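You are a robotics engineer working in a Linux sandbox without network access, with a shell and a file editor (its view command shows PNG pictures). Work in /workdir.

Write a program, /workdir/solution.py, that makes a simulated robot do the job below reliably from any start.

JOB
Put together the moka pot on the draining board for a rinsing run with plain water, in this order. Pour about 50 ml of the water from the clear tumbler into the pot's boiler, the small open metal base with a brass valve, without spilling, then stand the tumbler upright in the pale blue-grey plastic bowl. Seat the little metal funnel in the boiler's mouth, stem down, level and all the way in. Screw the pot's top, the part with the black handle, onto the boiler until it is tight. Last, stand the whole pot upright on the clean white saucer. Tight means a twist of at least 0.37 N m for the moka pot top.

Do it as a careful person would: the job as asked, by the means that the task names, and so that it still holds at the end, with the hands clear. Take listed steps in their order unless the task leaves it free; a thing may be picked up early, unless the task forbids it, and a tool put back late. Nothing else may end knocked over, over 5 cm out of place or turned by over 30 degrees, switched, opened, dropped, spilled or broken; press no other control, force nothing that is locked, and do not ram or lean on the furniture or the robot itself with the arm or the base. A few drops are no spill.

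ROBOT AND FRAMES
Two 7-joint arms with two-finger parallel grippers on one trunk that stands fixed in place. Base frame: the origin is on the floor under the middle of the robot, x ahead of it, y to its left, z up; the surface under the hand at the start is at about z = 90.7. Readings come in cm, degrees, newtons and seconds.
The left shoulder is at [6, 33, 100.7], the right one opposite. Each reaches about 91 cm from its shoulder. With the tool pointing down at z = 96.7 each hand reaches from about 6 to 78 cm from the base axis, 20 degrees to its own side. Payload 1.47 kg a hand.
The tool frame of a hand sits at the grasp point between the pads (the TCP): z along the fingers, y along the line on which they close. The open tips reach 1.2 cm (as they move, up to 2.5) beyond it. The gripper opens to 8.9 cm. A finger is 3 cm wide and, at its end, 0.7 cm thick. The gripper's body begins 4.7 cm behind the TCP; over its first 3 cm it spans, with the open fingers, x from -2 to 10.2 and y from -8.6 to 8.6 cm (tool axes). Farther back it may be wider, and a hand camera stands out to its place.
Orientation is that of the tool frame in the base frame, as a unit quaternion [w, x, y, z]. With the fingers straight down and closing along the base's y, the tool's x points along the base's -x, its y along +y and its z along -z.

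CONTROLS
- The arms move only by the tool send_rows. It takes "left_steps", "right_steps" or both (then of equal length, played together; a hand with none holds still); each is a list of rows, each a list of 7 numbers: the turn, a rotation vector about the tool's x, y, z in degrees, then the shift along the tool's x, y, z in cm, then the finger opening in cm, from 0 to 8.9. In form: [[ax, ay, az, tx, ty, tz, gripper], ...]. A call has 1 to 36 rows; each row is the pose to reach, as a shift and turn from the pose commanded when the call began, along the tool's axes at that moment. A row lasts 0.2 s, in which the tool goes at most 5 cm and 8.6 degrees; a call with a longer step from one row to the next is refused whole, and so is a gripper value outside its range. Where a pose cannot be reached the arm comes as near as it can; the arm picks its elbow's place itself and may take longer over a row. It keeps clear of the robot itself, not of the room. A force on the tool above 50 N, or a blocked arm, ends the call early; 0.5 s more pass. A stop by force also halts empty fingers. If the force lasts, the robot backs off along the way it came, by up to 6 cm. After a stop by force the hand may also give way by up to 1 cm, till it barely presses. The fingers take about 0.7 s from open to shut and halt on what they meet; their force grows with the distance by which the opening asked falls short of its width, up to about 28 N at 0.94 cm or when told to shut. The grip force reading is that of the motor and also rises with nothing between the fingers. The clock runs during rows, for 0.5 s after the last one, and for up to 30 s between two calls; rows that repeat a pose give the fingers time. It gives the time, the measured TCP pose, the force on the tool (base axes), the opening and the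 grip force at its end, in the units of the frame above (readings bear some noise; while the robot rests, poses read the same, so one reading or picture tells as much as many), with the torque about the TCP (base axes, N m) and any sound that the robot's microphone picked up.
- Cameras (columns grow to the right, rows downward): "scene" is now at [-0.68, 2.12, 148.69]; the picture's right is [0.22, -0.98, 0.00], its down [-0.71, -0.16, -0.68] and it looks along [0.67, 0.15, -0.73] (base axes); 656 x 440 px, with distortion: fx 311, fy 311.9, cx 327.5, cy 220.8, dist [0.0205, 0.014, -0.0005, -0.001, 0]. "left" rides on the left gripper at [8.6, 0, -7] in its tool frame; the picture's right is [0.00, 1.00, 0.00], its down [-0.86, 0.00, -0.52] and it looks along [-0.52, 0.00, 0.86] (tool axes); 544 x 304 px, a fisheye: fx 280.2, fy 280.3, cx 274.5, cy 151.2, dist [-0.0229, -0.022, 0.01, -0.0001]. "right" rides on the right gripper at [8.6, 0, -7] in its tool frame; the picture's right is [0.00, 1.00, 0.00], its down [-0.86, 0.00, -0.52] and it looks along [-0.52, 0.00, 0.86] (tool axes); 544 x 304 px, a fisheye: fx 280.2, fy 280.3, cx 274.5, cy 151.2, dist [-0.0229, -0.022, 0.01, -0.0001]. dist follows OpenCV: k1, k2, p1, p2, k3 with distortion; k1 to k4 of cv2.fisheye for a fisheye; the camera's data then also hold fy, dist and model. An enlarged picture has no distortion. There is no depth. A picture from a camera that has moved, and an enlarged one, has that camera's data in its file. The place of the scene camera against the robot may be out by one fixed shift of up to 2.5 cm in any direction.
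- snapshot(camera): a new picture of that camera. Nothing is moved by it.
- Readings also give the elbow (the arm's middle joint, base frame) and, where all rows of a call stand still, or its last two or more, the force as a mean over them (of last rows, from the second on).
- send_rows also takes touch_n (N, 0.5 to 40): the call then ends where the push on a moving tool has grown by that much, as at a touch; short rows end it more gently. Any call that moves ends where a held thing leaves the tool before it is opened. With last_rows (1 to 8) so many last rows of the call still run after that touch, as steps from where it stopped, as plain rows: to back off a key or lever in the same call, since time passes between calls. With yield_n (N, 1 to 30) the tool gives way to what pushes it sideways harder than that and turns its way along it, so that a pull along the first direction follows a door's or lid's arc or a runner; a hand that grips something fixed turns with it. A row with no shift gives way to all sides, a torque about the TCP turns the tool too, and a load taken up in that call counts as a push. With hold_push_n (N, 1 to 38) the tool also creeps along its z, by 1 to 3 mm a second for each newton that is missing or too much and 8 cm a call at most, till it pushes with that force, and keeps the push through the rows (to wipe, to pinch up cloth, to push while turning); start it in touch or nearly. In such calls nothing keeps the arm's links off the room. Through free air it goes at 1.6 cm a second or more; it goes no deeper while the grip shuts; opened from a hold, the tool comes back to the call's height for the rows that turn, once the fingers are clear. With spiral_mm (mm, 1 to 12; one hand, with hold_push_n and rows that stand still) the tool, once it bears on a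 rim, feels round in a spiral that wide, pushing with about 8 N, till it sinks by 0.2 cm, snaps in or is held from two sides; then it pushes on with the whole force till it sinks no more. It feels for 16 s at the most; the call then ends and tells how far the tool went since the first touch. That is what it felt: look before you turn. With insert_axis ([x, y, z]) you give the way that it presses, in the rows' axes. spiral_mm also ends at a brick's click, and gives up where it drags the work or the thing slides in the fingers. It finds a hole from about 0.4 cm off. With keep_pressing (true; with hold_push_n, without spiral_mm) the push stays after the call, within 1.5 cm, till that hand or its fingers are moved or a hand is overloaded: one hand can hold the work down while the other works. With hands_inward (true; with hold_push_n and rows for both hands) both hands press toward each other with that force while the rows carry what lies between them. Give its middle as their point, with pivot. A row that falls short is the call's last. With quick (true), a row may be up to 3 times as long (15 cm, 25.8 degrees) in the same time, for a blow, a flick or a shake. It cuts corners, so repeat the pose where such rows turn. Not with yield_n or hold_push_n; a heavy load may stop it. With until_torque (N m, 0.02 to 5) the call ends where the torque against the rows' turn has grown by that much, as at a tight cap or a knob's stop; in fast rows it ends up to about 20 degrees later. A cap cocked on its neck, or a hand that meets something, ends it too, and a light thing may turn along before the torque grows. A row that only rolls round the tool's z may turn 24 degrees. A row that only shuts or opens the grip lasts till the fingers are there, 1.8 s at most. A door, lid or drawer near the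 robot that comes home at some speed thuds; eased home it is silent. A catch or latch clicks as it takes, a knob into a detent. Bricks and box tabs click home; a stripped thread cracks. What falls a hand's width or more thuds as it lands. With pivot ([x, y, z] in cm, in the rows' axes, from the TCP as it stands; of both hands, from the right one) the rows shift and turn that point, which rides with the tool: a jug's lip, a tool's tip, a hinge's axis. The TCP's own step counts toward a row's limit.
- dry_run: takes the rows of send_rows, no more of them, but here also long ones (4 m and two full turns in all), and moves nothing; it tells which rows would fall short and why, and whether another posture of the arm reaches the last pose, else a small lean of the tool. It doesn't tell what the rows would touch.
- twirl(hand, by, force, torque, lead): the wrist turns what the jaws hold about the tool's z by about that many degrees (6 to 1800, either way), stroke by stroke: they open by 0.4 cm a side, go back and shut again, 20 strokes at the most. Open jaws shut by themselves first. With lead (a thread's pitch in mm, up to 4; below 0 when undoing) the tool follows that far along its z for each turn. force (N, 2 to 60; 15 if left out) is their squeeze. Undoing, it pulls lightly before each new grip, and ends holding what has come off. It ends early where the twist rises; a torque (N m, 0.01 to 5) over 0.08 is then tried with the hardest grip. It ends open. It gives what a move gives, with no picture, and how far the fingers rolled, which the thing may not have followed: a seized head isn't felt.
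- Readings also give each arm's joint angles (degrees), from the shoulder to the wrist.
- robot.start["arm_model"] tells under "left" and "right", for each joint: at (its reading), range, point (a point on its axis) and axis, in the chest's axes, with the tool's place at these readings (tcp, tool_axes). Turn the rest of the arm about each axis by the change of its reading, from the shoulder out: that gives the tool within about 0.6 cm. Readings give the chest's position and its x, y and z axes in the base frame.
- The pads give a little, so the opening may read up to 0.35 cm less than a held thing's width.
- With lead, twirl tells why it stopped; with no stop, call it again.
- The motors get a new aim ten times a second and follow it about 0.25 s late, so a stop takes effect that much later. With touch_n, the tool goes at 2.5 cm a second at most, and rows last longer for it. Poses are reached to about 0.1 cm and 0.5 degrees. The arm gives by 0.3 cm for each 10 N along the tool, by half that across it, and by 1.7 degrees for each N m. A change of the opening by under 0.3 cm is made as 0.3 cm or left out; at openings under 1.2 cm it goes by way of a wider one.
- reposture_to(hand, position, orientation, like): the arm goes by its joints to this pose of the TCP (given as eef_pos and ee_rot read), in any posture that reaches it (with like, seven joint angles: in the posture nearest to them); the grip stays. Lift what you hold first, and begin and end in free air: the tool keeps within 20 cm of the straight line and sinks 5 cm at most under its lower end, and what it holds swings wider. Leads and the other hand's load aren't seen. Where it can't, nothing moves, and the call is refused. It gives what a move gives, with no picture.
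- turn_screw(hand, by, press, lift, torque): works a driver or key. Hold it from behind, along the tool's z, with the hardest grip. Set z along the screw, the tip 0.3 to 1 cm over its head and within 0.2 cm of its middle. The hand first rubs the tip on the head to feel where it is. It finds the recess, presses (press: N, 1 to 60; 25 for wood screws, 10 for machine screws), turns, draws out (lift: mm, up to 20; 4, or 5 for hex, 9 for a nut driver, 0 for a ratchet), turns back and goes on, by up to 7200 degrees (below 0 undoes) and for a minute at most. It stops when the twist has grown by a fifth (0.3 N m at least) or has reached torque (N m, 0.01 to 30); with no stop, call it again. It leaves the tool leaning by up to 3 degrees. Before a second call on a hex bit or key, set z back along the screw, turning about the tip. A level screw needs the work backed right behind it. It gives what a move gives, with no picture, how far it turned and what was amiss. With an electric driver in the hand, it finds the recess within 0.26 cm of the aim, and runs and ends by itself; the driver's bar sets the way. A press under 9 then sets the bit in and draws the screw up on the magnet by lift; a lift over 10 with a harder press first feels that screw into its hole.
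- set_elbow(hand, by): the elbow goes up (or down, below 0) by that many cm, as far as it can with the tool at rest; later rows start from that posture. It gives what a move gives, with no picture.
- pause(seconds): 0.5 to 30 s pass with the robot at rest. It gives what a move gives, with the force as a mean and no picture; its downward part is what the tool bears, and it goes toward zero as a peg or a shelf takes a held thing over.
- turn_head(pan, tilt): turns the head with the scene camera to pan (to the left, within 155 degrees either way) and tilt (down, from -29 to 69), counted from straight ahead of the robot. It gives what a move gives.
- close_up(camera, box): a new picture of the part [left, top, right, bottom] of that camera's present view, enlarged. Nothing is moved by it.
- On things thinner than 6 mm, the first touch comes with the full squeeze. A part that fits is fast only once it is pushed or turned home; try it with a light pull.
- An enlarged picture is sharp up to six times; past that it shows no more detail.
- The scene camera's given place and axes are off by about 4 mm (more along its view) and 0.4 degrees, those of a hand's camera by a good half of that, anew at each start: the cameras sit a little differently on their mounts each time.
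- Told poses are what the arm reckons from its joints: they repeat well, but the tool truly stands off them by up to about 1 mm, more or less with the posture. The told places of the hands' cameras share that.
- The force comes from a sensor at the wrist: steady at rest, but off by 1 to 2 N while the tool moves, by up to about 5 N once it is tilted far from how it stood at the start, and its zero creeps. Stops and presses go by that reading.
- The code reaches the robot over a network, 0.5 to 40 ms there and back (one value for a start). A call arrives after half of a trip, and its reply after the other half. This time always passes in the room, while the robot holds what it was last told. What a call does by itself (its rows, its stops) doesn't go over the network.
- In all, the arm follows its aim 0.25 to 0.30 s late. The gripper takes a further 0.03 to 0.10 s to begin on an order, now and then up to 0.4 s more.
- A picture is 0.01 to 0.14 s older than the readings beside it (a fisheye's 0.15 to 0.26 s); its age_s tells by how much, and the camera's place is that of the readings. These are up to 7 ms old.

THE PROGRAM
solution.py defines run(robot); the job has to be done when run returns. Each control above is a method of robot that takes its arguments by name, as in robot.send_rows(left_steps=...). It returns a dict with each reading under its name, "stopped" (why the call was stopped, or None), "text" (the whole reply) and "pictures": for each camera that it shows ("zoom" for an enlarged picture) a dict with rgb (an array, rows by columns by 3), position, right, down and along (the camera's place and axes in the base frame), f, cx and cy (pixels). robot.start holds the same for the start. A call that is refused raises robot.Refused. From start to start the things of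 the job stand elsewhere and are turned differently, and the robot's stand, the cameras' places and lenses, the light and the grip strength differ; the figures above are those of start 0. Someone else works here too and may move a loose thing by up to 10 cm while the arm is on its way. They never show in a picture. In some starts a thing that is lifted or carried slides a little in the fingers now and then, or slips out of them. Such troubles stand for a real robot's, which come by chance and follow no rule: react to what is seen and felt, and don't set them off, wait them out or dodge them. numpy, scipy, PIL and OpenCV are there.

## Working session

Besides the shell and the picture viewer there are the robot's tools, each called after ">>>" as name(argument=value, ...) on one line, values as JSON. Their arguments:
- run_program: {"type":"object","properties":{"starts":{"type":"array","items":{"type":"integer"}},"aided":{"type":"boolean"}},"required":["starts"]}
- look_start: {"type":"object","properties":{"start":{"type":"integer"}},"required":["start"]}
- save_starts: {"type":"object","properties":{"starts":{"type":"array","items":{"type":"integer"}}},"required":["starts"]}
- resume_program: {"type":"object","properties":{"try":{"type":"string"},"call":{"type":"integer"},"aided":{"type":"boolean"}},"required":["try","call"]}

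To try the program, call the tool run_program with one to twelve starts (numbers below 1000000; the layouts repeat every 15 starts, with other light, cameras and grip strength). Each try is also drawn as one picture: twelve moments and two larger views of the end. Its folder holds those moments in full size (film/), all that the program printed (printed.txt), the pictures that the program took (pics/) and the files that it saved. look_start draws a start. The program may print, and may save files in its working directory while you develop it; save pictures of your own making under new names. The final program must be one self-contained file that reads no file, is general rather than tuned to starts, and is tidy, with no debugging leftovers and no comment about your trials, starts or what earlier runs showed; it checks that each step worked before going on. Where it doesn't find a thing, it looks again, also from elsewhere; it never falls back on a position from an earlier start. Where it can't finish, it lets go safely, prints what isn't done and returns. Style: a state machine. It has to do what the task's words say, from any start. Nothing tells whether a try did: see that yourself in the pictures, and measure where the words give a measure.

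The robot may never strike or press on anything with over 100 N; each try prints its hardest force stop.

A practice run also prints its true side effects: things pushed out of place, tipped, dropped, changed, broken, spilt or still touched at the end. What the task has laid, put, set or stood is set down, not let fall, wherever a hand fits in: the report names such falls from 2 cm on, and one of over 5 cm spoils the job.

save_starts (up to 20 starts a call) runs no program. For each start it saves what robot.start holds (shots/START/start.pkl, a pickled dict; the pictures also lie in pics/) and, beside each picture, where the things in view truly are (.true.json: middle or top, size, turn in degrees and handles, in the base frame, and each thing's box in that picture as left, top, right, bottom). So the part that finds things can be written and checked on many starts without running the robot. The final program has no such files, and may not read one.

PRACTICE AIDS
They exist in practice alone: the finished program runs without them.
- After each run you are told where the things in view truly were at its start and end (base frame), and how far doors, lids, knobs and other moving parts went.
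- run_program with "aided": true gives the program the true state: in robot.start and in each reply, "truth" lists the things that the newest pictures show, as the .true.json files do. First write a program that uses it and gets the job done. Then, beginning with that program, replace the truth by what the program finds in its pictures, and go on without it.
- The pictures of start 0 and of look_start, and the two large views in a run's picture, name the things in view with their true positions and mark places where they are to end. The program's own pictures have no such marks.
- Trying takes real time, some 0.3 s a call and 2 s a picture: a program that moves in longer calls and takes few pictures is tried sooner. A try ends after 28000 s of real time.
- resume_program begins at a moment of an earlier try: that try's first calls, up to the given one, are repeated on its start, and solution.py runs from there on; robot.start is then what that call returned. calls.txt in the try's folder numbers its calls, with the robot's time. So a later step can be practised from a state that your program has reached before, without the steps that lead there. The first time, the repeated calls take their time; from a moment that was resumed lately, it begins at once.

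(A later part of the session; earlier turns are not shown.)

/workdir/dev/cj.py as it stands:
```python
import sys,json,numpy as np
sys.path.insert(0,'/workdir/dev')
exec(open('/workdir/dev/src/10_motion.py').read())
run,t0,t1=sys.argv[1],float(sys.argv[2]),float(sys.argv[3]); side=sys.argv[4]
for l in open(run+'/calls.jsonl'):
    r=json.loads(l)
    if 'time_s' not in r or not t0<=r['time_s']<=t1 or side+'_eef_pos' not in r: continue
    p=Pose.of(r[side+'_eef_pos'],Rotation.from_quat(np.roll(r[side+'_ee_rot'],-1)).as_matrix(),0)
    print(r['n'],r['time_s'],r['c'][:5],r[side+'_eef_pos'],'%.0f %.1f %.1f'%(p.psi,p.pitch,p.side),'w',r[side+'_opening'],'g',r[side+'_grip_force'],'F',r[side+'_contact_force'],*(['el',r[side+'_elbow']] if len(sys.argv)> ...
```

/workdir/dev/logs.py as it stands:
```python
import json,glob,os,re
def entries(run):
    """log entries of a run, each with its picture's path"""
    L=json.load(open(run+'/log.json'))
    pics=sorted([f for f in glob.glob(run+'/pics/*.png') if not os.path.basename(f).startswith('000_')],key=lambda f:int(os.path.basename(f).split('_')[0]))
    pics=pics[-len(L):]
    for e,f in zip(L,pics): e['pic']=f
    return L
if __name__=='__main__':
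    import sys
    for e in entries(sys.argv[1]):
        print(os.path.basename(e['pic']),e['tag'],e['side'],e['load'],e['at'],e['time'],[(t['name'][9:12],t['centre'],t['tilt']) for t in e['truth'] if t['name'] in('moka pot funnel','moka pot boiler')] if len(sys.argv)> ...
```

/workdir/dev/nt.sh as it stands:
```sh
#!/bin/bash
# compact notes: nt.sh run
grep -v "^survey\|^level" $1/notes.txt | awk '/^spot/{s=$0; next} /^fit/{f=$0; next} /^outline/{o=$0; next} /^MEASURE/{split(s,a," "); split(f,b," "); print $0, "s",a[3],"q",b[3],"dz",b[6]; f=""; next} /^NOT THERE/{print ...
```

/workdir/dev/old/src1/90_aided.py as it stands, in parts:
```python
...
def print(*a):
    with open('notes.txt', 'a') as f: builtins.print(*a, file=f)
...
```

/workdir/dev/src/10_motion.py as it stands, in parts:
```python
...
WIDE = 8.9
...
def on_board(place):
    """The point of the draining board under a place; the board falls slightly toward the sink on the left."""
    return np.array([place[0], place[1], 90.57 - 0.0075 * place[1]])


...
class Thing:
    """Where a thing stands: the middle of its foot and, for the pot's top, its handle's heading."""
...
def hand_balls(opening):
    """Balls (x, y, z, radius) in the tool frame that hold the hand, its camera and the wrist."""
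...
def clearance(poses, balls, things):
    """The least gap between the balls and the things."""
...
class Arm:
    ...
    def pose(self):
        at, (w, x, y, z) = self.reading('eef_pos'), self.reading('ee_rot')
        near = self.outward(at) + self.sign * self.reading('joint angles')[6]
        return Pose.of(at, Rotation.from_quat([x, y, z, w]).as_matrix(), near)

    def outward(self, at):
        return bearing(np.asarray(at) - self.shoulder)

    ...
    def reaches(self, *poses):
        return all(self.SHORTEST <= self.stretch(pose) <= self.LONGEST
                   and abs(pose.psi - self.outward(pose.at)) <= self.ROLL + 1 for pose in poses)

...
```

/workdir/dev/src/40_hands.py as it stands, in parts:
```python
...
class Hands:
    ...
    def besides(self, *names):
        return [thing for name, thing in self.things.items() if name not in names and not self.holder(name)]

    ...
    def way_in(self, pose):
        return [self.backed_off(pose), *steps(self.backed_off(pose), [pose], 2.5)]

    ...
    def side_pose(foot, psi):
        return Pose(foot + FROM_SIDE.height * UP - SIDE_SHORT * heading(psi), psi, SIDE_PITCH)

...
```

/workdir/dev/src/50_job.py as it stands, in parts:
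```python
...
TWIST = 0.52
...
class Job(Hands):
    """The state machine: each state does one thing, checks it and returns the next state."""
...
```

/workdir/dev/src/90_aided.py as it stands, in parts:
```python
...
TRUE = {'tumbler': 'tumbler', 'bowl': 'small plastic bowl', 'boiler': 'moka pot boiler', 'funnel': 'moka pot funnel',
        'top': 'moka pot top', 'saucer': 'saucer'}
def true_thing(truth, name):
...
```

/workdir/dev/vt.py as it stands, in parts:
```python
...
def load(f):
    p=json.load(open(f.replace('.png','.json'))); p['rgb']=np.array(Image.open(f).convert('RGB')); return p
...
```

```bash
cd /workdir; cat > dev/sm.sh <<'E'
#!/bin/bash
for r in /workdir/runs/$1_*; do echo "--- ${r##*start} pokes $(grep -c '  poke' $r/notes.txt) $(grep -h '^funnel down\|^flange\|^lower' $r/notes.txt | cut -c1-32 | tr '\n' ' ') $(grep -h TWIST $r/notes.txt | awk '{print $NF}')"; grep -h "TROUBLE\|POUR\|SHIFT\|MOVED\|   !" $r/notes.txt | sed 's/the commanded pose.*//; s/send_rows stopped//' | cut -c1-130 | uniq | head -${2:-8}; done
E
bash dev/sm.sh 030 7; bash dev/nt.sh runs/030_start70 120 | head -12; python3 dev/cj.py runs/030_start70 22 50 right e | cut -c1-140 | grep -v "pause\|close_"
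```

```text
--- 68 pokes 0  
TROUBLE the tumbler cannot be stood where the hands can work on it
--- 69 pokes 3 lower boiler -0.19 lower tumbler -0.03 lower tumbler 0.12 funnel down [0.20 -0.07 0.74] flange -0.06 lower top -0.33 lower pot 0.04  16:0.59
SHIFT boiler left 0.00 [61.24 13.44 90.47] [53.52 -0.68 90.58]
   ! 83.70  in row 4 (left hand): the held thing left the tool; 
TROUBLE the boiler slipped out of the fingers
SHIFT boiler left 0.00 [61.10 13.58 90.47] [53.38 -0.54 90.57]
POUR -110.31 full 106.6 first 46.3 last 67.9 poured 38.6 lag 0.0 None
POUR -110.31 full 106.6 first 54.2 last 65.9 poured 48.4 lag 0.4 None
SHIFT top left 12.00 [66.14 -0.14 90.57] [66.77 -4.54 90.60]
--- 70 pokes 0  
   MOVED funnel [39.26 -15.12 90.68] [39.30 -26.20 89.73] hand right [37.55 -11.98 103.35] t 38.10
   MOVED funnel [39.26 -15.12 90.68] [39.30 -26.20 89.73] hand right [40.91 -18.20 103.28] t 45.20
TROUBLE the funnel is not where it was
   MOVED funnel [39.26 -15.12 90.68] [39.30 -26.20 89.73] hand right [37.59 -12.01 103.32] t 86.90
   MOVED funnel [39.26 -15.12 90.68] [39.30 -26.20 89.73] hand right [40.89 -18.18 103.35] t 93.90
TROUBLE the funnel is not where it was
   MOVED funnel [39.26 -15.12 90.68] [39.30 -26.20 89.73] hand right [37.64 -12.02 103.32] t 137.20
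--- 72 pokes 3 lower tumbler -0.05 lower tumbler 0.10 funnel down [0.25 0.02 1.04] flange -0.01 lower pot 0.30  13:0.53
POUR -73.47 full 110.0 first 45.6 last 67.1 poured 35.5 lag 2.7 None
POUR -73.47 full 110.0 first 52.8 last 67.8 poured 50.2 lag 2.6 None
--- 73 pokes 3 lower tumbler 0.05 lower tumbler 0.42 funnel down [0.26 -0.06 0.75] flange -0.10 lower pot 0.24  13:0.54
POUR -94.22 full 105.8 first 46.4 last 68.1 poured 48.8 lag 2.3 None
--- 74 pokes 3 lower boiler -0.21 lower tumbler -0.06 lower tumbler 0.01 funnel down [0.05 0.04 0.84] flange -0.05 lower pot 0.01  15:0.59
SHIFT boiler left 0.00 [50.46 -14.42 90.68] [46.70 0.46 90.57]
POUR -63.66 full 78.4 first 51.9 last 75.7 poured 50.6 lag 1.8 None
== look_round 0.00 call 0
== calibrate 24.70 call 19
   MOVED funnel [39.26 -15.12 90.68] [39.30 -26.20 89.73] hand right [37.55 -11.98 103.35] t 38.10
   MOVED funnel [39.26 -15.12 90.68] [39.30 -26.20 89.73] hand right [40.91 -18.20 103.28] t 45.20
TROUBLE the funnel is not where it was
== recover 45.20 call 31
== look_round 53.70 call 36
== calibrate 72.90 call 58
   MOVED funnel [39.26 -15.12 90.68] [39.30 -26.20 89.73] hand right [37.59 -12.01 103.32] t 86.90
   MOVED funnel [39.26 -15.12 90.68] [39.30 -26.20 89.73] hand right [40.89 -18.18 103.35] t 93.90
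TROUBLE the funnel is not where it was
== recover 93.90 call 71
15 23.7 send_ [37.03, -17.02, 129.99] 0 46.2 -0.2 w 8.87 g 0.1 F [0.1, 0.4, 0.5] el [-9.69, -39.3, 125.21]  
20 32.4 send_ [37.03, -17.0, 129.99] 0 46.2 -0.2 w 8.87 g 0.0 F [0.5, 0.0, 0.1] el [-9.69, -39.3, 125.21]  
21 33.1 send_ [37.03, -16.98, 129.99] 0 46.2 -0.2 w 8.87 g 0.1 F [0.5, 0.1, 0.0] el [-9.69, -39.3, 125.21]  
22 33.9 send_ [37.03, -16.99, 129.99] 0 46.2 -0.2 w 8.87 g 0.1 F [0.2, 0.2, 0.3] el [-9.69, -39.3, 125.21]  
23 37.1 send_ [37.55, -11.99, 103.32] -62 -0.1 -0.1 w 8.87 g 0.0 F [-0.2, -0.3, 0.0] el [-0.1, -32.1, 129.8]  
26 44.2 send_ [40.92, -18.21, 103.28] 118 0.2 0.1 w 8.87 g 0.1 F [-0.1, -0.4, 0.1] el [2.41, -36.4, 130.11]  
32 46.6 send_ [40.91, -18.2, 103.28] 118 0.2 0.1 w 8.87 g 0.1 F [-0.3, -0.6, 0.1] el [2.41, -36.4, 130.11]  
33 48.2 send_ [40.85, -18.21, 110.3] 118 0.2 0.1 w 8.87 g 0.1 F [0.0, -0.4, 0.0] el [2.49, -36.31, 130.1]  
```

```bash
cd /workdir; python3 - <<'E'
exec(open('/workdir/dev/vt.py').read())
ims=[]
for r in ('026_start70','030_start70'):
  for e in entries('/workdir/runs/'+r)[:16]:
    T={t['name']:t for t in e['truth'] or []}
    if 'moka pot funnel' in T and e['side']=='right': print(r,e['tag'],e['time'],e['at'],{k:T['moka pot funnel'][k] for k in ('centre','tilt','size')})
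    if r[:3]=='030' and e['kind']=='snapshot' and e['side']=='right' and e['tag'].startswith('sight'): ims.append(np.array(Image.open(e['pic']).convert('RGB')))
Image.fromarray(np.hstack(ims[:2])).save('/tmp/a.png')
E
python3 dev/cj.py runs/026_start70 22 42 right e | cut -c1-140 | grep -v "pause\|close_\|snaps"; sed -n '18,26p' runs/030_start70/calls.txt
```

```text
026_start70 survey 20.5 [37.04, -17.02, 129.97] {'centre': [39.4, -14.8, 93.2], 'tilt': 0, 'size': [4.7, 4.5, 5.1]}
026_start70 survey 23.5 [37.04, -17.02, 129.97] {'centre': [39.4, -14.8, 93.2], 'tilt': 0, 'size': [4.7, 4.5, 5.1]}
026_start70 sight funnel 38.3 [37.65, -11.9, 103.33] {'centre': [39.4, -14.8, 93.2], 'tilt': 0, 'size': [4.7, 4.5, 5.1]}
026_start70 sight funnel 46.4 [40.92, -18.03, 103.34] {'centre': [39.4, -14.8, 93.2], 'tilt': 0, 'size': [4.7, 4.5, 5.1]}
030_start70 survey 21.9 [37.03, -17.02, 129.99] {'centre': [39.4, -14.8, 93.2], 'tilt': 0, 'size': [4.7, 4.5, 5.1]}
030_start70 survey 24.7 [37.03, -17.02, 129.99] {'centre': [39.4, -14.8, 93.2], 'tilt': 0, 'size': [4.7, 4.5, 5.1]}
030_start70 sight funnel 38.1 [37.55, -11.98, 103.35] {'centre': [39.3, -26.2, 92.3], 'tilt': 62, 'size': [4.7, 4.5, 5.1]}
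030_start70 sight funnel 45.2 [40.91, -18.2, 103.28] {'centre': [39.3, -26.2, 92.3], 'tilt': 62, 'size': [4.7, 4.5, 5.1]}
030_start70 trouble 45.2 [40.91, -18.2, 103.28] {'centre': [39.3, -26.2, 92.3], 'tilt': 62, 'size': [4.7, 4.5, 5.1]}
14 22.5 send_ [37.04, -17.02, 129.97] 0 46.3 0.2 w 8.87 g 0.1 F [0.3, 0.4, 0.3] el [-13.91, -25.78, 121.62]  
19 31.8 send_ [37.04, -17.02, 129.97] 0 46.3 0.2 w 8.87 g 0.1 F [0.1, 0.3, 0.3] el [-13.91, -25.78, 121.62]  
20 32.5 send_ [37.04, -17.03, 129.97] 0 46.3 0.2 w 8.87 g 0.1 F [0.1, 0.3, 0.2] el [-13.91, -25.78, 121.62]  
21 33.3 send_ [37.04, -17.02, 129.97] 0 46.3 0.2 w 8.87 g 0.1 F [-0.1, 0.0, 0.5] el [-13.91, -25.78, 121.62]  
22 36.5 send_ [37.43, -11.93, 103.31] -62 0.3 -0.3 w 8.87 g 0.1 F [-0.3, -0.1, -0.4] el [-4.49, -18.5, 124.51]  
23 37.3 send_ [37.65, -11.89, 103.33] -62 -0.0 0.0 w 8.87 g 0.0 F [-0.3, -0.4, -0.1] el [-4.31, -18.51, 124.61]  
18 24.8 s close_up
19 24.8 s close_up
20 32.4 s send_rows
21 33.1 s send_rows
22 33.9 s send_rows
23 37.1 s send_rows
24 38.1 s pause
25 38.1 s snapshot
26 44.2 s send_rows
```

View /tmp/a.png

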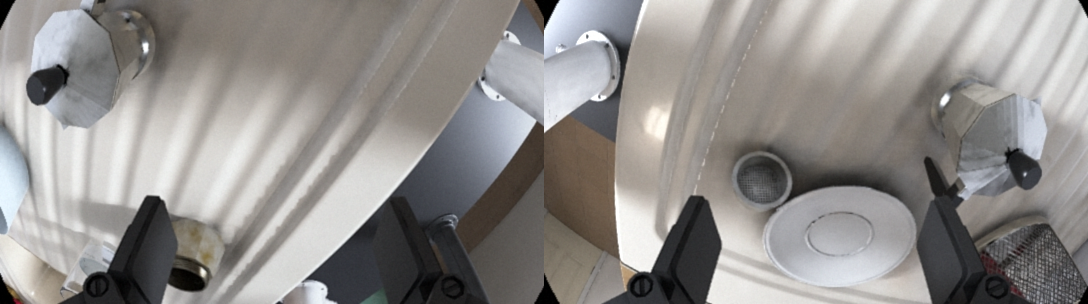

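```bash
cd /workdir; for s in 69 72 73 74; do bash dev/nt.sh runs/030_start$s 130 | awk '/== pour/{p=1} /== stow|TROUBLE/{p=0} p' | grep "HAND\|held" | cut -c1-85 | head -6; echo; done; cat > /tmp/p2.py <<'E'
exec(open('/workdir/dev/vt.py').read())
import pickle
def job_of(run):
    class R: start=pickle.load(open('/workdir/shots/0/start.pkl','rb'))
    job=Job(R)
    T=sum([e['truth'] or [] for e in entries(run)[:8]],[])
    for n in TRUE:
        t=true_thing(T,n); job.things[n]=Thing(n,on_board(t.foot),t.handle)
    return job
if __name__=='__main__':
    job=job_of('/workdir/runs/030_start68'); t=job.things['tumbler']
    for turn in range(-120,91,10):
        g=job.side_pose(t.foot,job.left.outward(t.foot)+turn)
        print(turn,job.left.reaches(*job.way_in(g)),{o.name:round(clearance(job.way_in(g),hand_balls(WIDE),[o]),1) for o in job.besides('tumbler') if clearance(job.way_in(g),hand_balls(WIDE),[o])<1.5},end='; ')
E
python3 /tmp/p2.py
```

```text
held tumbler q [0.60 0.61] low [-0.02 -0.02 -0.11] turn [-0.13 -1.49 0.29]
held tumbler q [0.32 0.53] low [0.05 -0.02 -0.06] turn [-0.08 -1.33 0.18]
HAND ready tumbler [0.07 -0.03 0.02] tilt 44 exp 46 w 7.32 t 191.60 call 151
HAND poured tumbler [0.23 -0.09 0.14] tilt 41 exp 46 w 7.32 t 200.70 call 156
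held tumbler q [0.28 0.61] low [0.06 0.02 0.09] turn [-0.22 -5.87 0.50]
held tumbler q [0.61 0.60] low [-0.00 -0.00 -0.00] turn [0.00 -0.09 -0.01]

held tumbler q [0.49 0.52] low [-0.02 0.06 -0.20] turn [-0.12 -0.19 0.26]
held tumbler q [0.41 0.24] low [0.12 -0.03 -0.02] turn [-0.01 2.53 0.04]
HAND ready tumbler [0.01 0.02 -0.09] tilt 43 exp 46 w 7.49 t 109.80 call 76
HAND poured tumbler [-0.05 0.04 -0.12] tilt 42 exp 46 w 7.49 t 118.80 call 81
held tumbler q [0.42 0.48] low [-0.12 0.07 0.03] turn [-0.10 -2.64 0.24]
held tumbler q [0.49 0.49] low [-0.02 0.00 0.04] turn [-0.01 -0.49 0.02]

held tumbler q [0.54 0.53] low [-0.08 0.11 -0.12] turn [-0.21 -1.30 0.47]
held tumbler q [0.26 0.53] low [0.09 -0.14 -0.39] turn [0.51 0.08 -1.14]
HAND ready tumbler [0.10 -0.06 -0.13] tilt 46 exp 46 w 7.36 t 124.10 call 89
HAND poured tumbler [0.01 -0.04 -0.13] tilt 47 exp 47 w 7.36 t 133.10 call 94
held tumbler q [0.61 0.61] low [0.02 0.01 0.03] turn [0.42 0.03 -0.93]
held tumbler q [0.58 0.59] low [-0.00 -0.00 0.00] turn [0.43 0.05 -0.95]

held tumbler q [0.66 0.66] low [-0.04 -0.03 -0.03] turn [-0.18 -1.29 0.40]
held tumbler q [0.55 0.54] low [0.01 0.04 0.03] turn [-0.18 -1.51 0.39]
HAND ready tumbler [0.03 -0.02 -0.02] tilt 51 exp 52 w 7.44 t 156.90 call 122
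HAND poured tumbler [0.02 0.04 -0.05] tilt 52 exp 52 w 7.44 t 165.90 call 127
held tumbler q [0.66 0.66] low [-0.03 -0.02 -0.04] turn [-0.17 -1.40 0.39]
held tumbler q [0.66 0.66] low [-0.00 0.00 -0.00] turn [-0.19 -1.45 0.42]

-120 False {'bowl': -2.1}; -110 False {'bowl': -3.0}; -100 True {'bowl': -4.1}; -90 True {'bowl': -5.1}; -80 True {'bowl': -5.2}; -70 True {'bowl': -4.4}; -60 True {'bowl': -3.0, 'funnel': 1.4}; -50 True {'bowl': -2.8, 'funnel': 1.4}; -40 True {'bowl': -2.1, 'funnel': 0.7}; -30 True {'bowl': -2.1, 'funnel': -0.9}; -20 True {'bowl': -1.0, 'boiler': 0.9, 'funnel': -1.9}; -10 False {'bowl': 0.2, 'boiler': 0.3, 'funnel': -1.9}; 0 False {'boiler': 0.3, 'funnel': 0.1}; 10 False {'boiler': -0.3, 'funnel': 1.3}; 20 True {'boiler': -2.0, 'funnel': 1.3}; 30 True {'boiler': -2.7}; 40 True {'boiler': -2.4, 'top': 0.8}; 50 True {'boiler': -1.0, 'top': -0.5, 'saucer': 0.8}; 60 True {'boiler': 0.0, 'top': -1.8, 'saucer': -0.7}; 70 True {'boiler': 0.2, 'top': -3.5, 'saucer': -0.7}; 80 True {'boiler': 0.4, 'top': -4.0, 'saucer': -0.7}; 90 True {'boiler': 1.4, 'top': -4.5, 'saucer': -0.7}; 
```

```bash
cd /workdir/dev; wc -l src/*; cat mk.sh rs.sh ed.py sm.sh nt.sh; cat src/10_motion.py
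```

```text
  377 src/10_motion.py
  276 src/20_vision.py
   53 src/30_water.py
  169 src/35_eyes.py
  271 src/40_hands.py
  442 src/50_job.py
   87 src/90_aided.py
    6 src/95_run.py
   36 src/x1.py
   19 src/x2.py
 1736 total
#!/bin/bash
cd /workdir/dev/src; cat 10_motion.py 20_vision.py 30_water.py 35_eyes.py 40_hands.py 50_job.py 90_aided.py ${1:-95_run.py} > /workdir/solution.py; cd /workdir; python3 -c "import solution"; python3 -m pyflakes solution.py 2>/dev/null | head
#!/bin/bash
# rs.sh run call [runfile]: builds a solution that resumes at the state kept at that call
cd /workdir/dev; python3 - <<P
import pickle,base64
S=pickle.load(open('/workdir/runs/$1/states.pkl','rb'))
body=open('src/$3').read() if '$3' else 'def run(robot):\n    job, state = resumed(robot, BLOB)\n    job.run(state)\n'
open('src/xr.py','w').write('\nBLOB=%r\n'%base64.b64encode(S[$2])+body)
P
bash mk.sh xr.py
def sub(f,a,b,n=1):
    s=open('/workdir/dev/src/'+f).read(); assert s.count(a)==n,(f,a,s.count(a)); open('/workdir/dev/src/'+f,'w').write(s.replace(a,b))
def between(f,a,b,new):
    s=open('/workdir/dev/src/'+f).read(); assert s.count(a)==1,(f,a,s.count(a)); i=s.index(a); j=s.index(b,i); open('/workdir/dev/src/'+f,'w').write(s[:i]+new+s[j:])
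#!/bin/bash
for r in /workdir/runs/$1_*; do echo "--- ${r##*start} pokes $(grep -c '  poke' $r/notes.txt) $(grep -h '^funnel down\|^flange\|^lower' $r/notes.txt | cut -c1-32 | tr '\n' ' ') $(grep -h TWIST $r/notes.txt | awk '{print $NF}')"; grep -h "TROUBLE\|POUR\|SHIFT\|MOVED\|   !" $r/notes.txt | sed 's/the commanded pose.*//; s/send_rows stopped//' | cut -c1-130 | uniq | head -${2:-8}; done
#!/bin/bash
# compact notes: nt.sh run
grep -v "^survey\|^level" $1/notes.txt | awk '/^spot/{s=$0; next} /^fit/{f=$0; next} /^outline/{o=$0; next} /^MEASURE/{split(s,a," "); split(f,b," "); print $0, "s",a[3],"q",b[3],"dz",b[6]; f=""; next} /^NOT THERE/{print $0, s, o; next} {print}' | sed 's/ None / /; s/expected/exp/' | cut -c1-${2:-170}
import copy
import math
from contextlib import suppress
from dataclasses import dataclass, replace

import cv2
import numpy as np
from scipy.optimize import brentq, least_squares
from scipy.spatial.transform import Rotation

UP = np.array([0.0, 0.0, 1.0])
WIDE = 8.9

# Radius and height of each thing. The base is the boiler with the funnel in it, the pot is the base with the top on.
SIZE = {'tumbler': (3.96, 9.2), 'bowl': (7.4, 7.6), 'saucer': (7.5, 2.0), 'boiler': (3.7, 5.5),
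        'funnel': (2.35, 5.1), 'base': (3.7, 5.7), 'top': (4.0, 10.25), 'pot': (4.0, 14.8)}

# How high a thing's foot is over that of what it sits in or on.
TUMBLER_SEAT, FUNNEL_SEAT, TOP_SEAT, POT_SEAT = 0.3, 0.6, 4.55, 0.7


class Trouble(Exception):
    """A step did not work out; the state machine decides how to go on."""


# ---------------------------------------------------------------- geometry

def heading(degrees):
    return np.array([math.cos(math.radians(degrees)), math.sin(math.radians(degrees)), 0.0])


def bearing(vector):
    return math.degrees(math.atan2(vector[1], vector[0]))


def wrap(degrees):
    return (degrees + 180.0) % 360.0 - 180.0


def spin(vector_degrees):
    return Rotation.from_rotvec(np.radians(vector_degrees)).as_matrix()


def swing(start, end):
    """The shortest turn from one direction to another, as a rotation vector in degrees."""
    axis = np.cross(start, end)
    length = np.linalg.norm(axis)
    return axis * math.degrees(math.atan2(length, start @ end)) / max(length, 1e-9)


def apart(a, b):
    return math.hypot(a[0] - b[0], a[1] - b[1])


def best(options):
    """The option with the highest merit out of (merit, option) pairs, or None."""
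    return max(options, key=lambda pair: pair[0])[1] if options else None


def on_board(place):
    """The point of the draining board under a place; the board falls slightly toward the sink on the left."""
    return np.array([place[0], place[1], 90.57 - 0.0075 * place[1]])


FLIP = np.diag([1.0, -1.0, -1.0])


@dataclass(frozen=True)
class Pose:
    """A tool pose: its x heads to psi, its fingers lean that way by pitch and to the left by side."""
    at: np.ndarray
    psi: float
    pitch: float = 0.0
    side: float = 0.0

    @classmethod
    def of(cls, at, axes, near):
        _, _, z, w = Rotation.from_matrix(axes @ FLIP).as_quat()
        psi = near + wrap(math.degrees(2 * math.atan2(z, w)) - near)
        side, back, _ = Rotation.from_matrix(spin(-psi * UP) @ axes @ FLIP).as_rotvec(degrees=True)
        return cls(np.array(at, float), psi, -back, side)

    @property
    def axes(self):
        return spin(self.psi * UP) @ spin([self.side, -self.pitch, 0.0]) @ FLIP

    def shifted(self, by):
        return replace(self, at=self.at + by)

    def raised_to(self, z):
        return self.shifted(max(0.0, z - self.at[2]) * UP)

    def placing(self, point, where):
        """The pose of this attitude that brings a point of the tool frame to a place."""
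        return replace(self, at=where - self.axes @ point)

    def toward(self, other, share):
        return Pose(*(a + (b - a) * share for a, b in zip(vars(self).values(), vars(other).values())))


def steps(start, goals, stride, turn=7.5, eased=False):
    """Poses from start through the goals, at most stride cm and turn degrees apart."""
    poses = []
    for goal in goals:
        angle = math.hypot(goal.psi - start.psi, goal.pitch - start.pitch, goal.side - start.side)
        count = max(np.linalg.norm(goal.at - start.at) / stride, angle / turn)
        count = max(1, math.ceil(count * (math.pi / 2 if eased else 1)))
        shares = np.arange(1, count + 1) / count
        if eased:
            shares = (1 - np.cos(math.pi * shares)) / 2
        poses += [start.toward(goal, share) for share in shares]
        start = goal
    return poses


@dataclass
class Thing:
    """Where a thing stands: the middle of its foot and, for the pot's top, its handle's heading."""
    name: str
    foot: np.ndarray
    handle: float = None

    def columns(self):
        """Upright cylinders (x, y, radius, top z) that hold the thing."""
        radius, height = SIZE[self.name]
        columns = [(*self.foot[:2], radius, self.foot[2] + height)]
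        if self.handle is not None:
            columns.append((*(self.foot + 5.2 * heading(self.handle))[:2], 1.2, self.foot[2] + height - 2.9))
        return columns


@dataclass
class Load:
    """A held thing: its foot and upward axis in the tool frame, and its handle's heading from the hand's."""
    name: str
    foot: np.ndarray
    axis: np.ndarray
    width: float
    handle: float = None

    @classmethod
    def of(cls, thing, pose, width):
        """The load that a thing becomes when the fingers shut on it in this pose."""
        foot = pose.axes.T @ (thing.foot - pose.at) * [1, 0, 1]
        handle = None if thing.handle is None else wrap(thing.handle - pose.psi)
        return cls(thing.name, foot, pose.axes.T @ UP, width, handle)

    @property
    def middle(self):
        return self.foot + SIZE[self.name][1] / 2 * self.axis

    def standing(self, foot, psi):
        """The hand's pose in which the thing stands upright at foot."""
        side, back, _ = swing(FLIP @ self.axis, UP)
        return Pose(foot, psi, -back, side).placing(self.foot, foot)

    def carried(self, pose):
        """Where the thing is with the hand in this pose."""
        return Thing(self.name, pose.at + pose.axes @ self.foot, None if self.handle is None else pose.psi + self.handle)

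    def balls(self):
        radius, height = SIZE[self.name]
        radius += 2.3 * (self.name in ('top', 'pot'))
        across = np.cross(self.axis, [0.0, 1.0, 0.0])
        ring = [radius * (math.cos(a) * across + math.sin(a) * np.cross(self.axis, across))
                for a in np.linspace(0, 2 * math.pi, 12, endpoint=False)]
        return [(*(self.foot + self.axis * h + r), 0.0) for h in (0, height / 2, height) for r in ring]


def hand_balls(opening):
    """Balls (x, y, z, radius) in the tool frame that hold the hand, its camera and the wrist."""
    balls = [(0.35, 0, -7.1, 2.5), (0, 0, -15, 5.0), (0, 0, -20, 5.0), (-4.2, 0, -9.0, 1.9),
             (-4.2, 0, -10.8, 1.9), (9.05, 0, -8, 2.3), (5.5, 0, -11, 1.8), (-7.6, 0, -24.7, 5.2)]
    for side in (-1, 1):
        finger = side * (opening / 2 + 0.35)
        balls += [(x, finger, z, 0.6) for x in (-1.0, 1.0) for z in (-0.6, 1.3)]
        balls += [(0, side * (opening / 2 + 1.2), -3, 1.5), (0, side * (opening / 4 + 4.6), -6, 1.6),
                  (0.35, side * 3, -7.1, 2.5), (0, side * 2, -10.5, 3.3), (-5.4, side * 5.4, -24.7, 5.2)]
    return balls


def swept(poses, balls):
    """The middles and radii of balls that ride on the tool through these poses."""
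    balls = np.array(balls, float)
    return np.concatenate([pose.at + balls[:, :3] @ pose.axes.T for pose in poses]), np.tile(balls[:, 3], len(poses))


def intrusion(poses, balls):
    """How far the balls get into the back of the board, where a basket and other washing-up stand on the right."""
    middles, radii = swept(poses, balls)
    x, y, z = middles.T
    return max(0.0, (x + radii - np.where((y - radii < 4.0) & (z - radii < 106.5), 64.5, 74.0)).max())


def clearance(poses, balls, things):
    """The least gap between the balls and the things."""
    columns = np.array([column for thing in things for column in thing.columns()])
    if not len(columns):
        return 99.0
    middles, radii = swept(poses, balls)
    beside = np.linalg.norm(middles[:, None, :2] - columns[:, :2], axis=-1) - columns[:, 2]
    above = middles[:, None, 2] - columns[:, 3]
    gap = np.hypot(np.maximum(beside, 0), np.maximum(above, 0)) + np.minimum(np.maximum(beside, above), 0)
    return float((gap - radii[:, None]).min())


# ---------------------------------------------------------------- arms

class Link:
    """Passes calls to the robot and keeps its newest readings."""

    def __init__(self, robot):
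        self.robot = robot
        self.readings = robot.start

    def __call__(self, control, **arguments):
        try:
            reply = getattr(self.robot, control)(**arguments)
        except self.robot.Refused as refusal:
            raise Trouble(f'{control} was refused: {refusal}') from refusal
        if 'left_eef_pos' in reply:
            self.readings = reply
        return reply


class Arm:
    WRIST_BACK, WRIST_OFF = 24.7, 7.6
    LONGEST, SHORTEST = 64.0, 22.0
    ROLL = 162.0

    def __init__(self, link, side):
        self.link, self.side = link, side
        self.sign = 1 if side == 'left' else -1
        start = link.readings
        self.shoulder = (np.array(start['chest position'])
                         + np.array(start['arm_model'][side]['point'][0]) @ np.array(start['chest axes']))
        self.asked = WIDE
        self.load = self.as_taken = None

    def reading(self, name):
        return self.link.readings[f'{self.side}_{name}']

    @property
    def pose(self):
        at, (w, x, y, z) = self.reading('eef_pos'), self.reading('ee_rot')
        near = self.outward(at) + self.sign * self.reading('joint angles')[6]
        return Pose.of(at, Rotation.from_quat([x, y, z, w]).as_matrix(), near)

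    def outward(self, at):
        return bearing(np.asarray(at) - self.shoulder)

    def balls(self, opening=None):
        return hand_balls(opening or self.reading('opening')) + (self.load.balls() if self.load else [])

    def stretch(self, pose):
        """How far the wrist has to be from the shoulder."""
        along = pose.axes[:, 2]
        way = pose.at - self.WRIST_BACK * along - self.shoulder
        axial = way @ along
        return math.hypot(axial, np.linalg.norm(way - axial * along) - self.WRIST_OFF)

    def reaches(self, *poses):
        return all(self.SHORTEST <= self.stretch(pose) <= self.LONGEST
                   and abs(pose.psi - self.outward(pose.at)) <= self.ROLL + 1 for pose in poses)

    def leaned(self, pose):
        """The pose, leaning outward as far as it must to come within reach."""
        axis = np.cross(heading(self.outward(pose.at)), UP)

        def lean(degrees):
            return Pose.of(pose.at, spin(degrees * axis) @ pose.axes, pose.psi)

        if self.stretch(pose) <= self.LONGEST:
            return pose
        if self.stretch(lean(35)) > self.LONGEST:
            return lean(35)
        return lean(brentq(lambda degrees: self.stretch(lean(degrees)) - self.LONGEST, 0, 35, xtol=0.01))

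    def rows(self, poses):
        start = self.pose
        back = start.axes.T
        return [[*Rotation.from_matrix(back @ pose.axes).as_rotvec(degrees=True).tolist(),
                 *(back @ (pose.at - start.at)).tolist(), self.asked] for pose in poses]

    def send(self, rows, **options):
        """Plays rows; returns why they were stopped, or None."""
        reply = self.link('send_rows', **{self.side + '_steps': rows}, **options)
        if self.has_lost_load():
            raise Trouble(f'the {self.load.name} slipped out of the fingers')
        if 'hand out of reach' in reply['text']:
            raise Trouble(f'the {self.side} arm fell short')
        return reply['stopped']

    def can_follow(self, poses):
        return 'fall short' not in self.link('dry_run', **{self.side + '_steps': self.rows(poses)})['text']

    def raise_elbow(self):
        """Keeps the elbow high, where the forearm is clear of the counter and the wrist has its full range."""
        if self.reading('elbow')[2] < 123.0:
            self.link('set_elbow', hand=self.side, by=30.0)

    def has_lost_load(self):
        return self.load is not None and self.reading('opening') < max(self.load.width - 1.5, self.asked + 0.15)

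    def follow(self, poses, **options):
        for first in range(0, len(poses), 36):
            stopped = self.send(self.rows(poses[first:first + 36]), **options)
            if stopped:
                return stopped
        return None

    def route(self, goals, stride, eased=False):
        """Steps through the goals that lean where they must and keep within a row's limits."""
        start = self.pose
        turn = 5.0 if eased else 7.5
        return steps(start, [self.leaned(pose) for pose in steps(start, goals, stride, turn, eased)], 4.8, 8.3)

    def move(self, *goals, stride=4.0, eased=False):
        """Goes through free air to the last goal and makes sure that it has arrived."""
        goal = self.leaned(goals[-1])
        stopped = self.follow(self.route(goals, stride, eased))
        for _ in range(2):
            now = self.pose
            off = np.linalg.norm(now.at - goal.at)
            if stopped or off > 3:
                break
            if off < 0.08 and math.hypot(now.psi - goal.psi, now.pitch - goal.pitch, now.side - goal.side) < 0.45:
                return
            stopped = self.follow(steps(now, [goal], 1.0))
        if stopped or np.linalg.norm(self.pose.at - goal.at) > 0.5:
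            raise Trouble(f'the {self.side} hand did not get where it was going ({stopped or "out of reach"})')

    def roll_to(self, psi, turn=20.0):
        """Turns the hand, which points down, about its own axis."""
        by = self.pose.psi - psi
        stopped = self.send([[0, 0, float(roll), 0, 0, 0, self.asked]
                             for roll in np.linspace(0, by, math.ceil(abs(by) / turn) + 2)[1:]])
        if stopped:
            raise Trouble(f'the {self.side} hand could not turn ({stopped})')

    def screw(self, degrees, **options):
        """Turns the load about its own axis, clockwise as seen from above."""
        load = self.load
        turns = np.linspace(0, degrees, max(2, math.ceil(degrees / 8.3)) + 1)[1:, None] * -load.axis
        return self.send([[*turn.tolist(), *(load.foot - spin(turn) @ load.foot).tolist(), self.asked]
                          for turn in turns], **options)

    def feel(self, goal, stride, touch):
        """Goes toward the goal till it touches something; returns how far short it stayed."""
        stopped = self.follow(self.route([goal], stride), touch_n=touch)
        return float(np.linalg.norm(self.pose.at - goal.at)) if stopped else 0.0

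    def wiggle(self, push, radius):
        """Rubs round in a widening spiral while it pushes lightly, so that a close fit can slip home."""
        pose = self.pose
        self.follow([pose.shifted(radius * k / 36 * heading(40.0 * k)) for k in range(1, 37)], hold_push_n=push)

    def grip(self, opening):
        """Sets the fingers and returns the opening that they came to."""
        self.asked = float(opening)
        self.send([[0, 0, 0, 0, 0, 0, self.asked]] * 3)
        return self.reading('opening')

    def force(self, seconds=0.5):
        """The mean force on the tool, at rest."""
        return np.array(self.link('pause', seconds=seconds)[f'{self.side}_mean force'], float)

    def borne(self):
        return -self.force(1.0)[2]

    def take_up(self, thing):
        """Notes a thing that stands between the fingers as held."""
        self.load = self.as_taken = Load.of(thing, self.pose, self.reading('opening'))

    def slide(self):
        """How far the load has moved in the fingers since it was taken."""
        return float(np.linalg.norm(self.load.middle - self.as_taken.middle))
```

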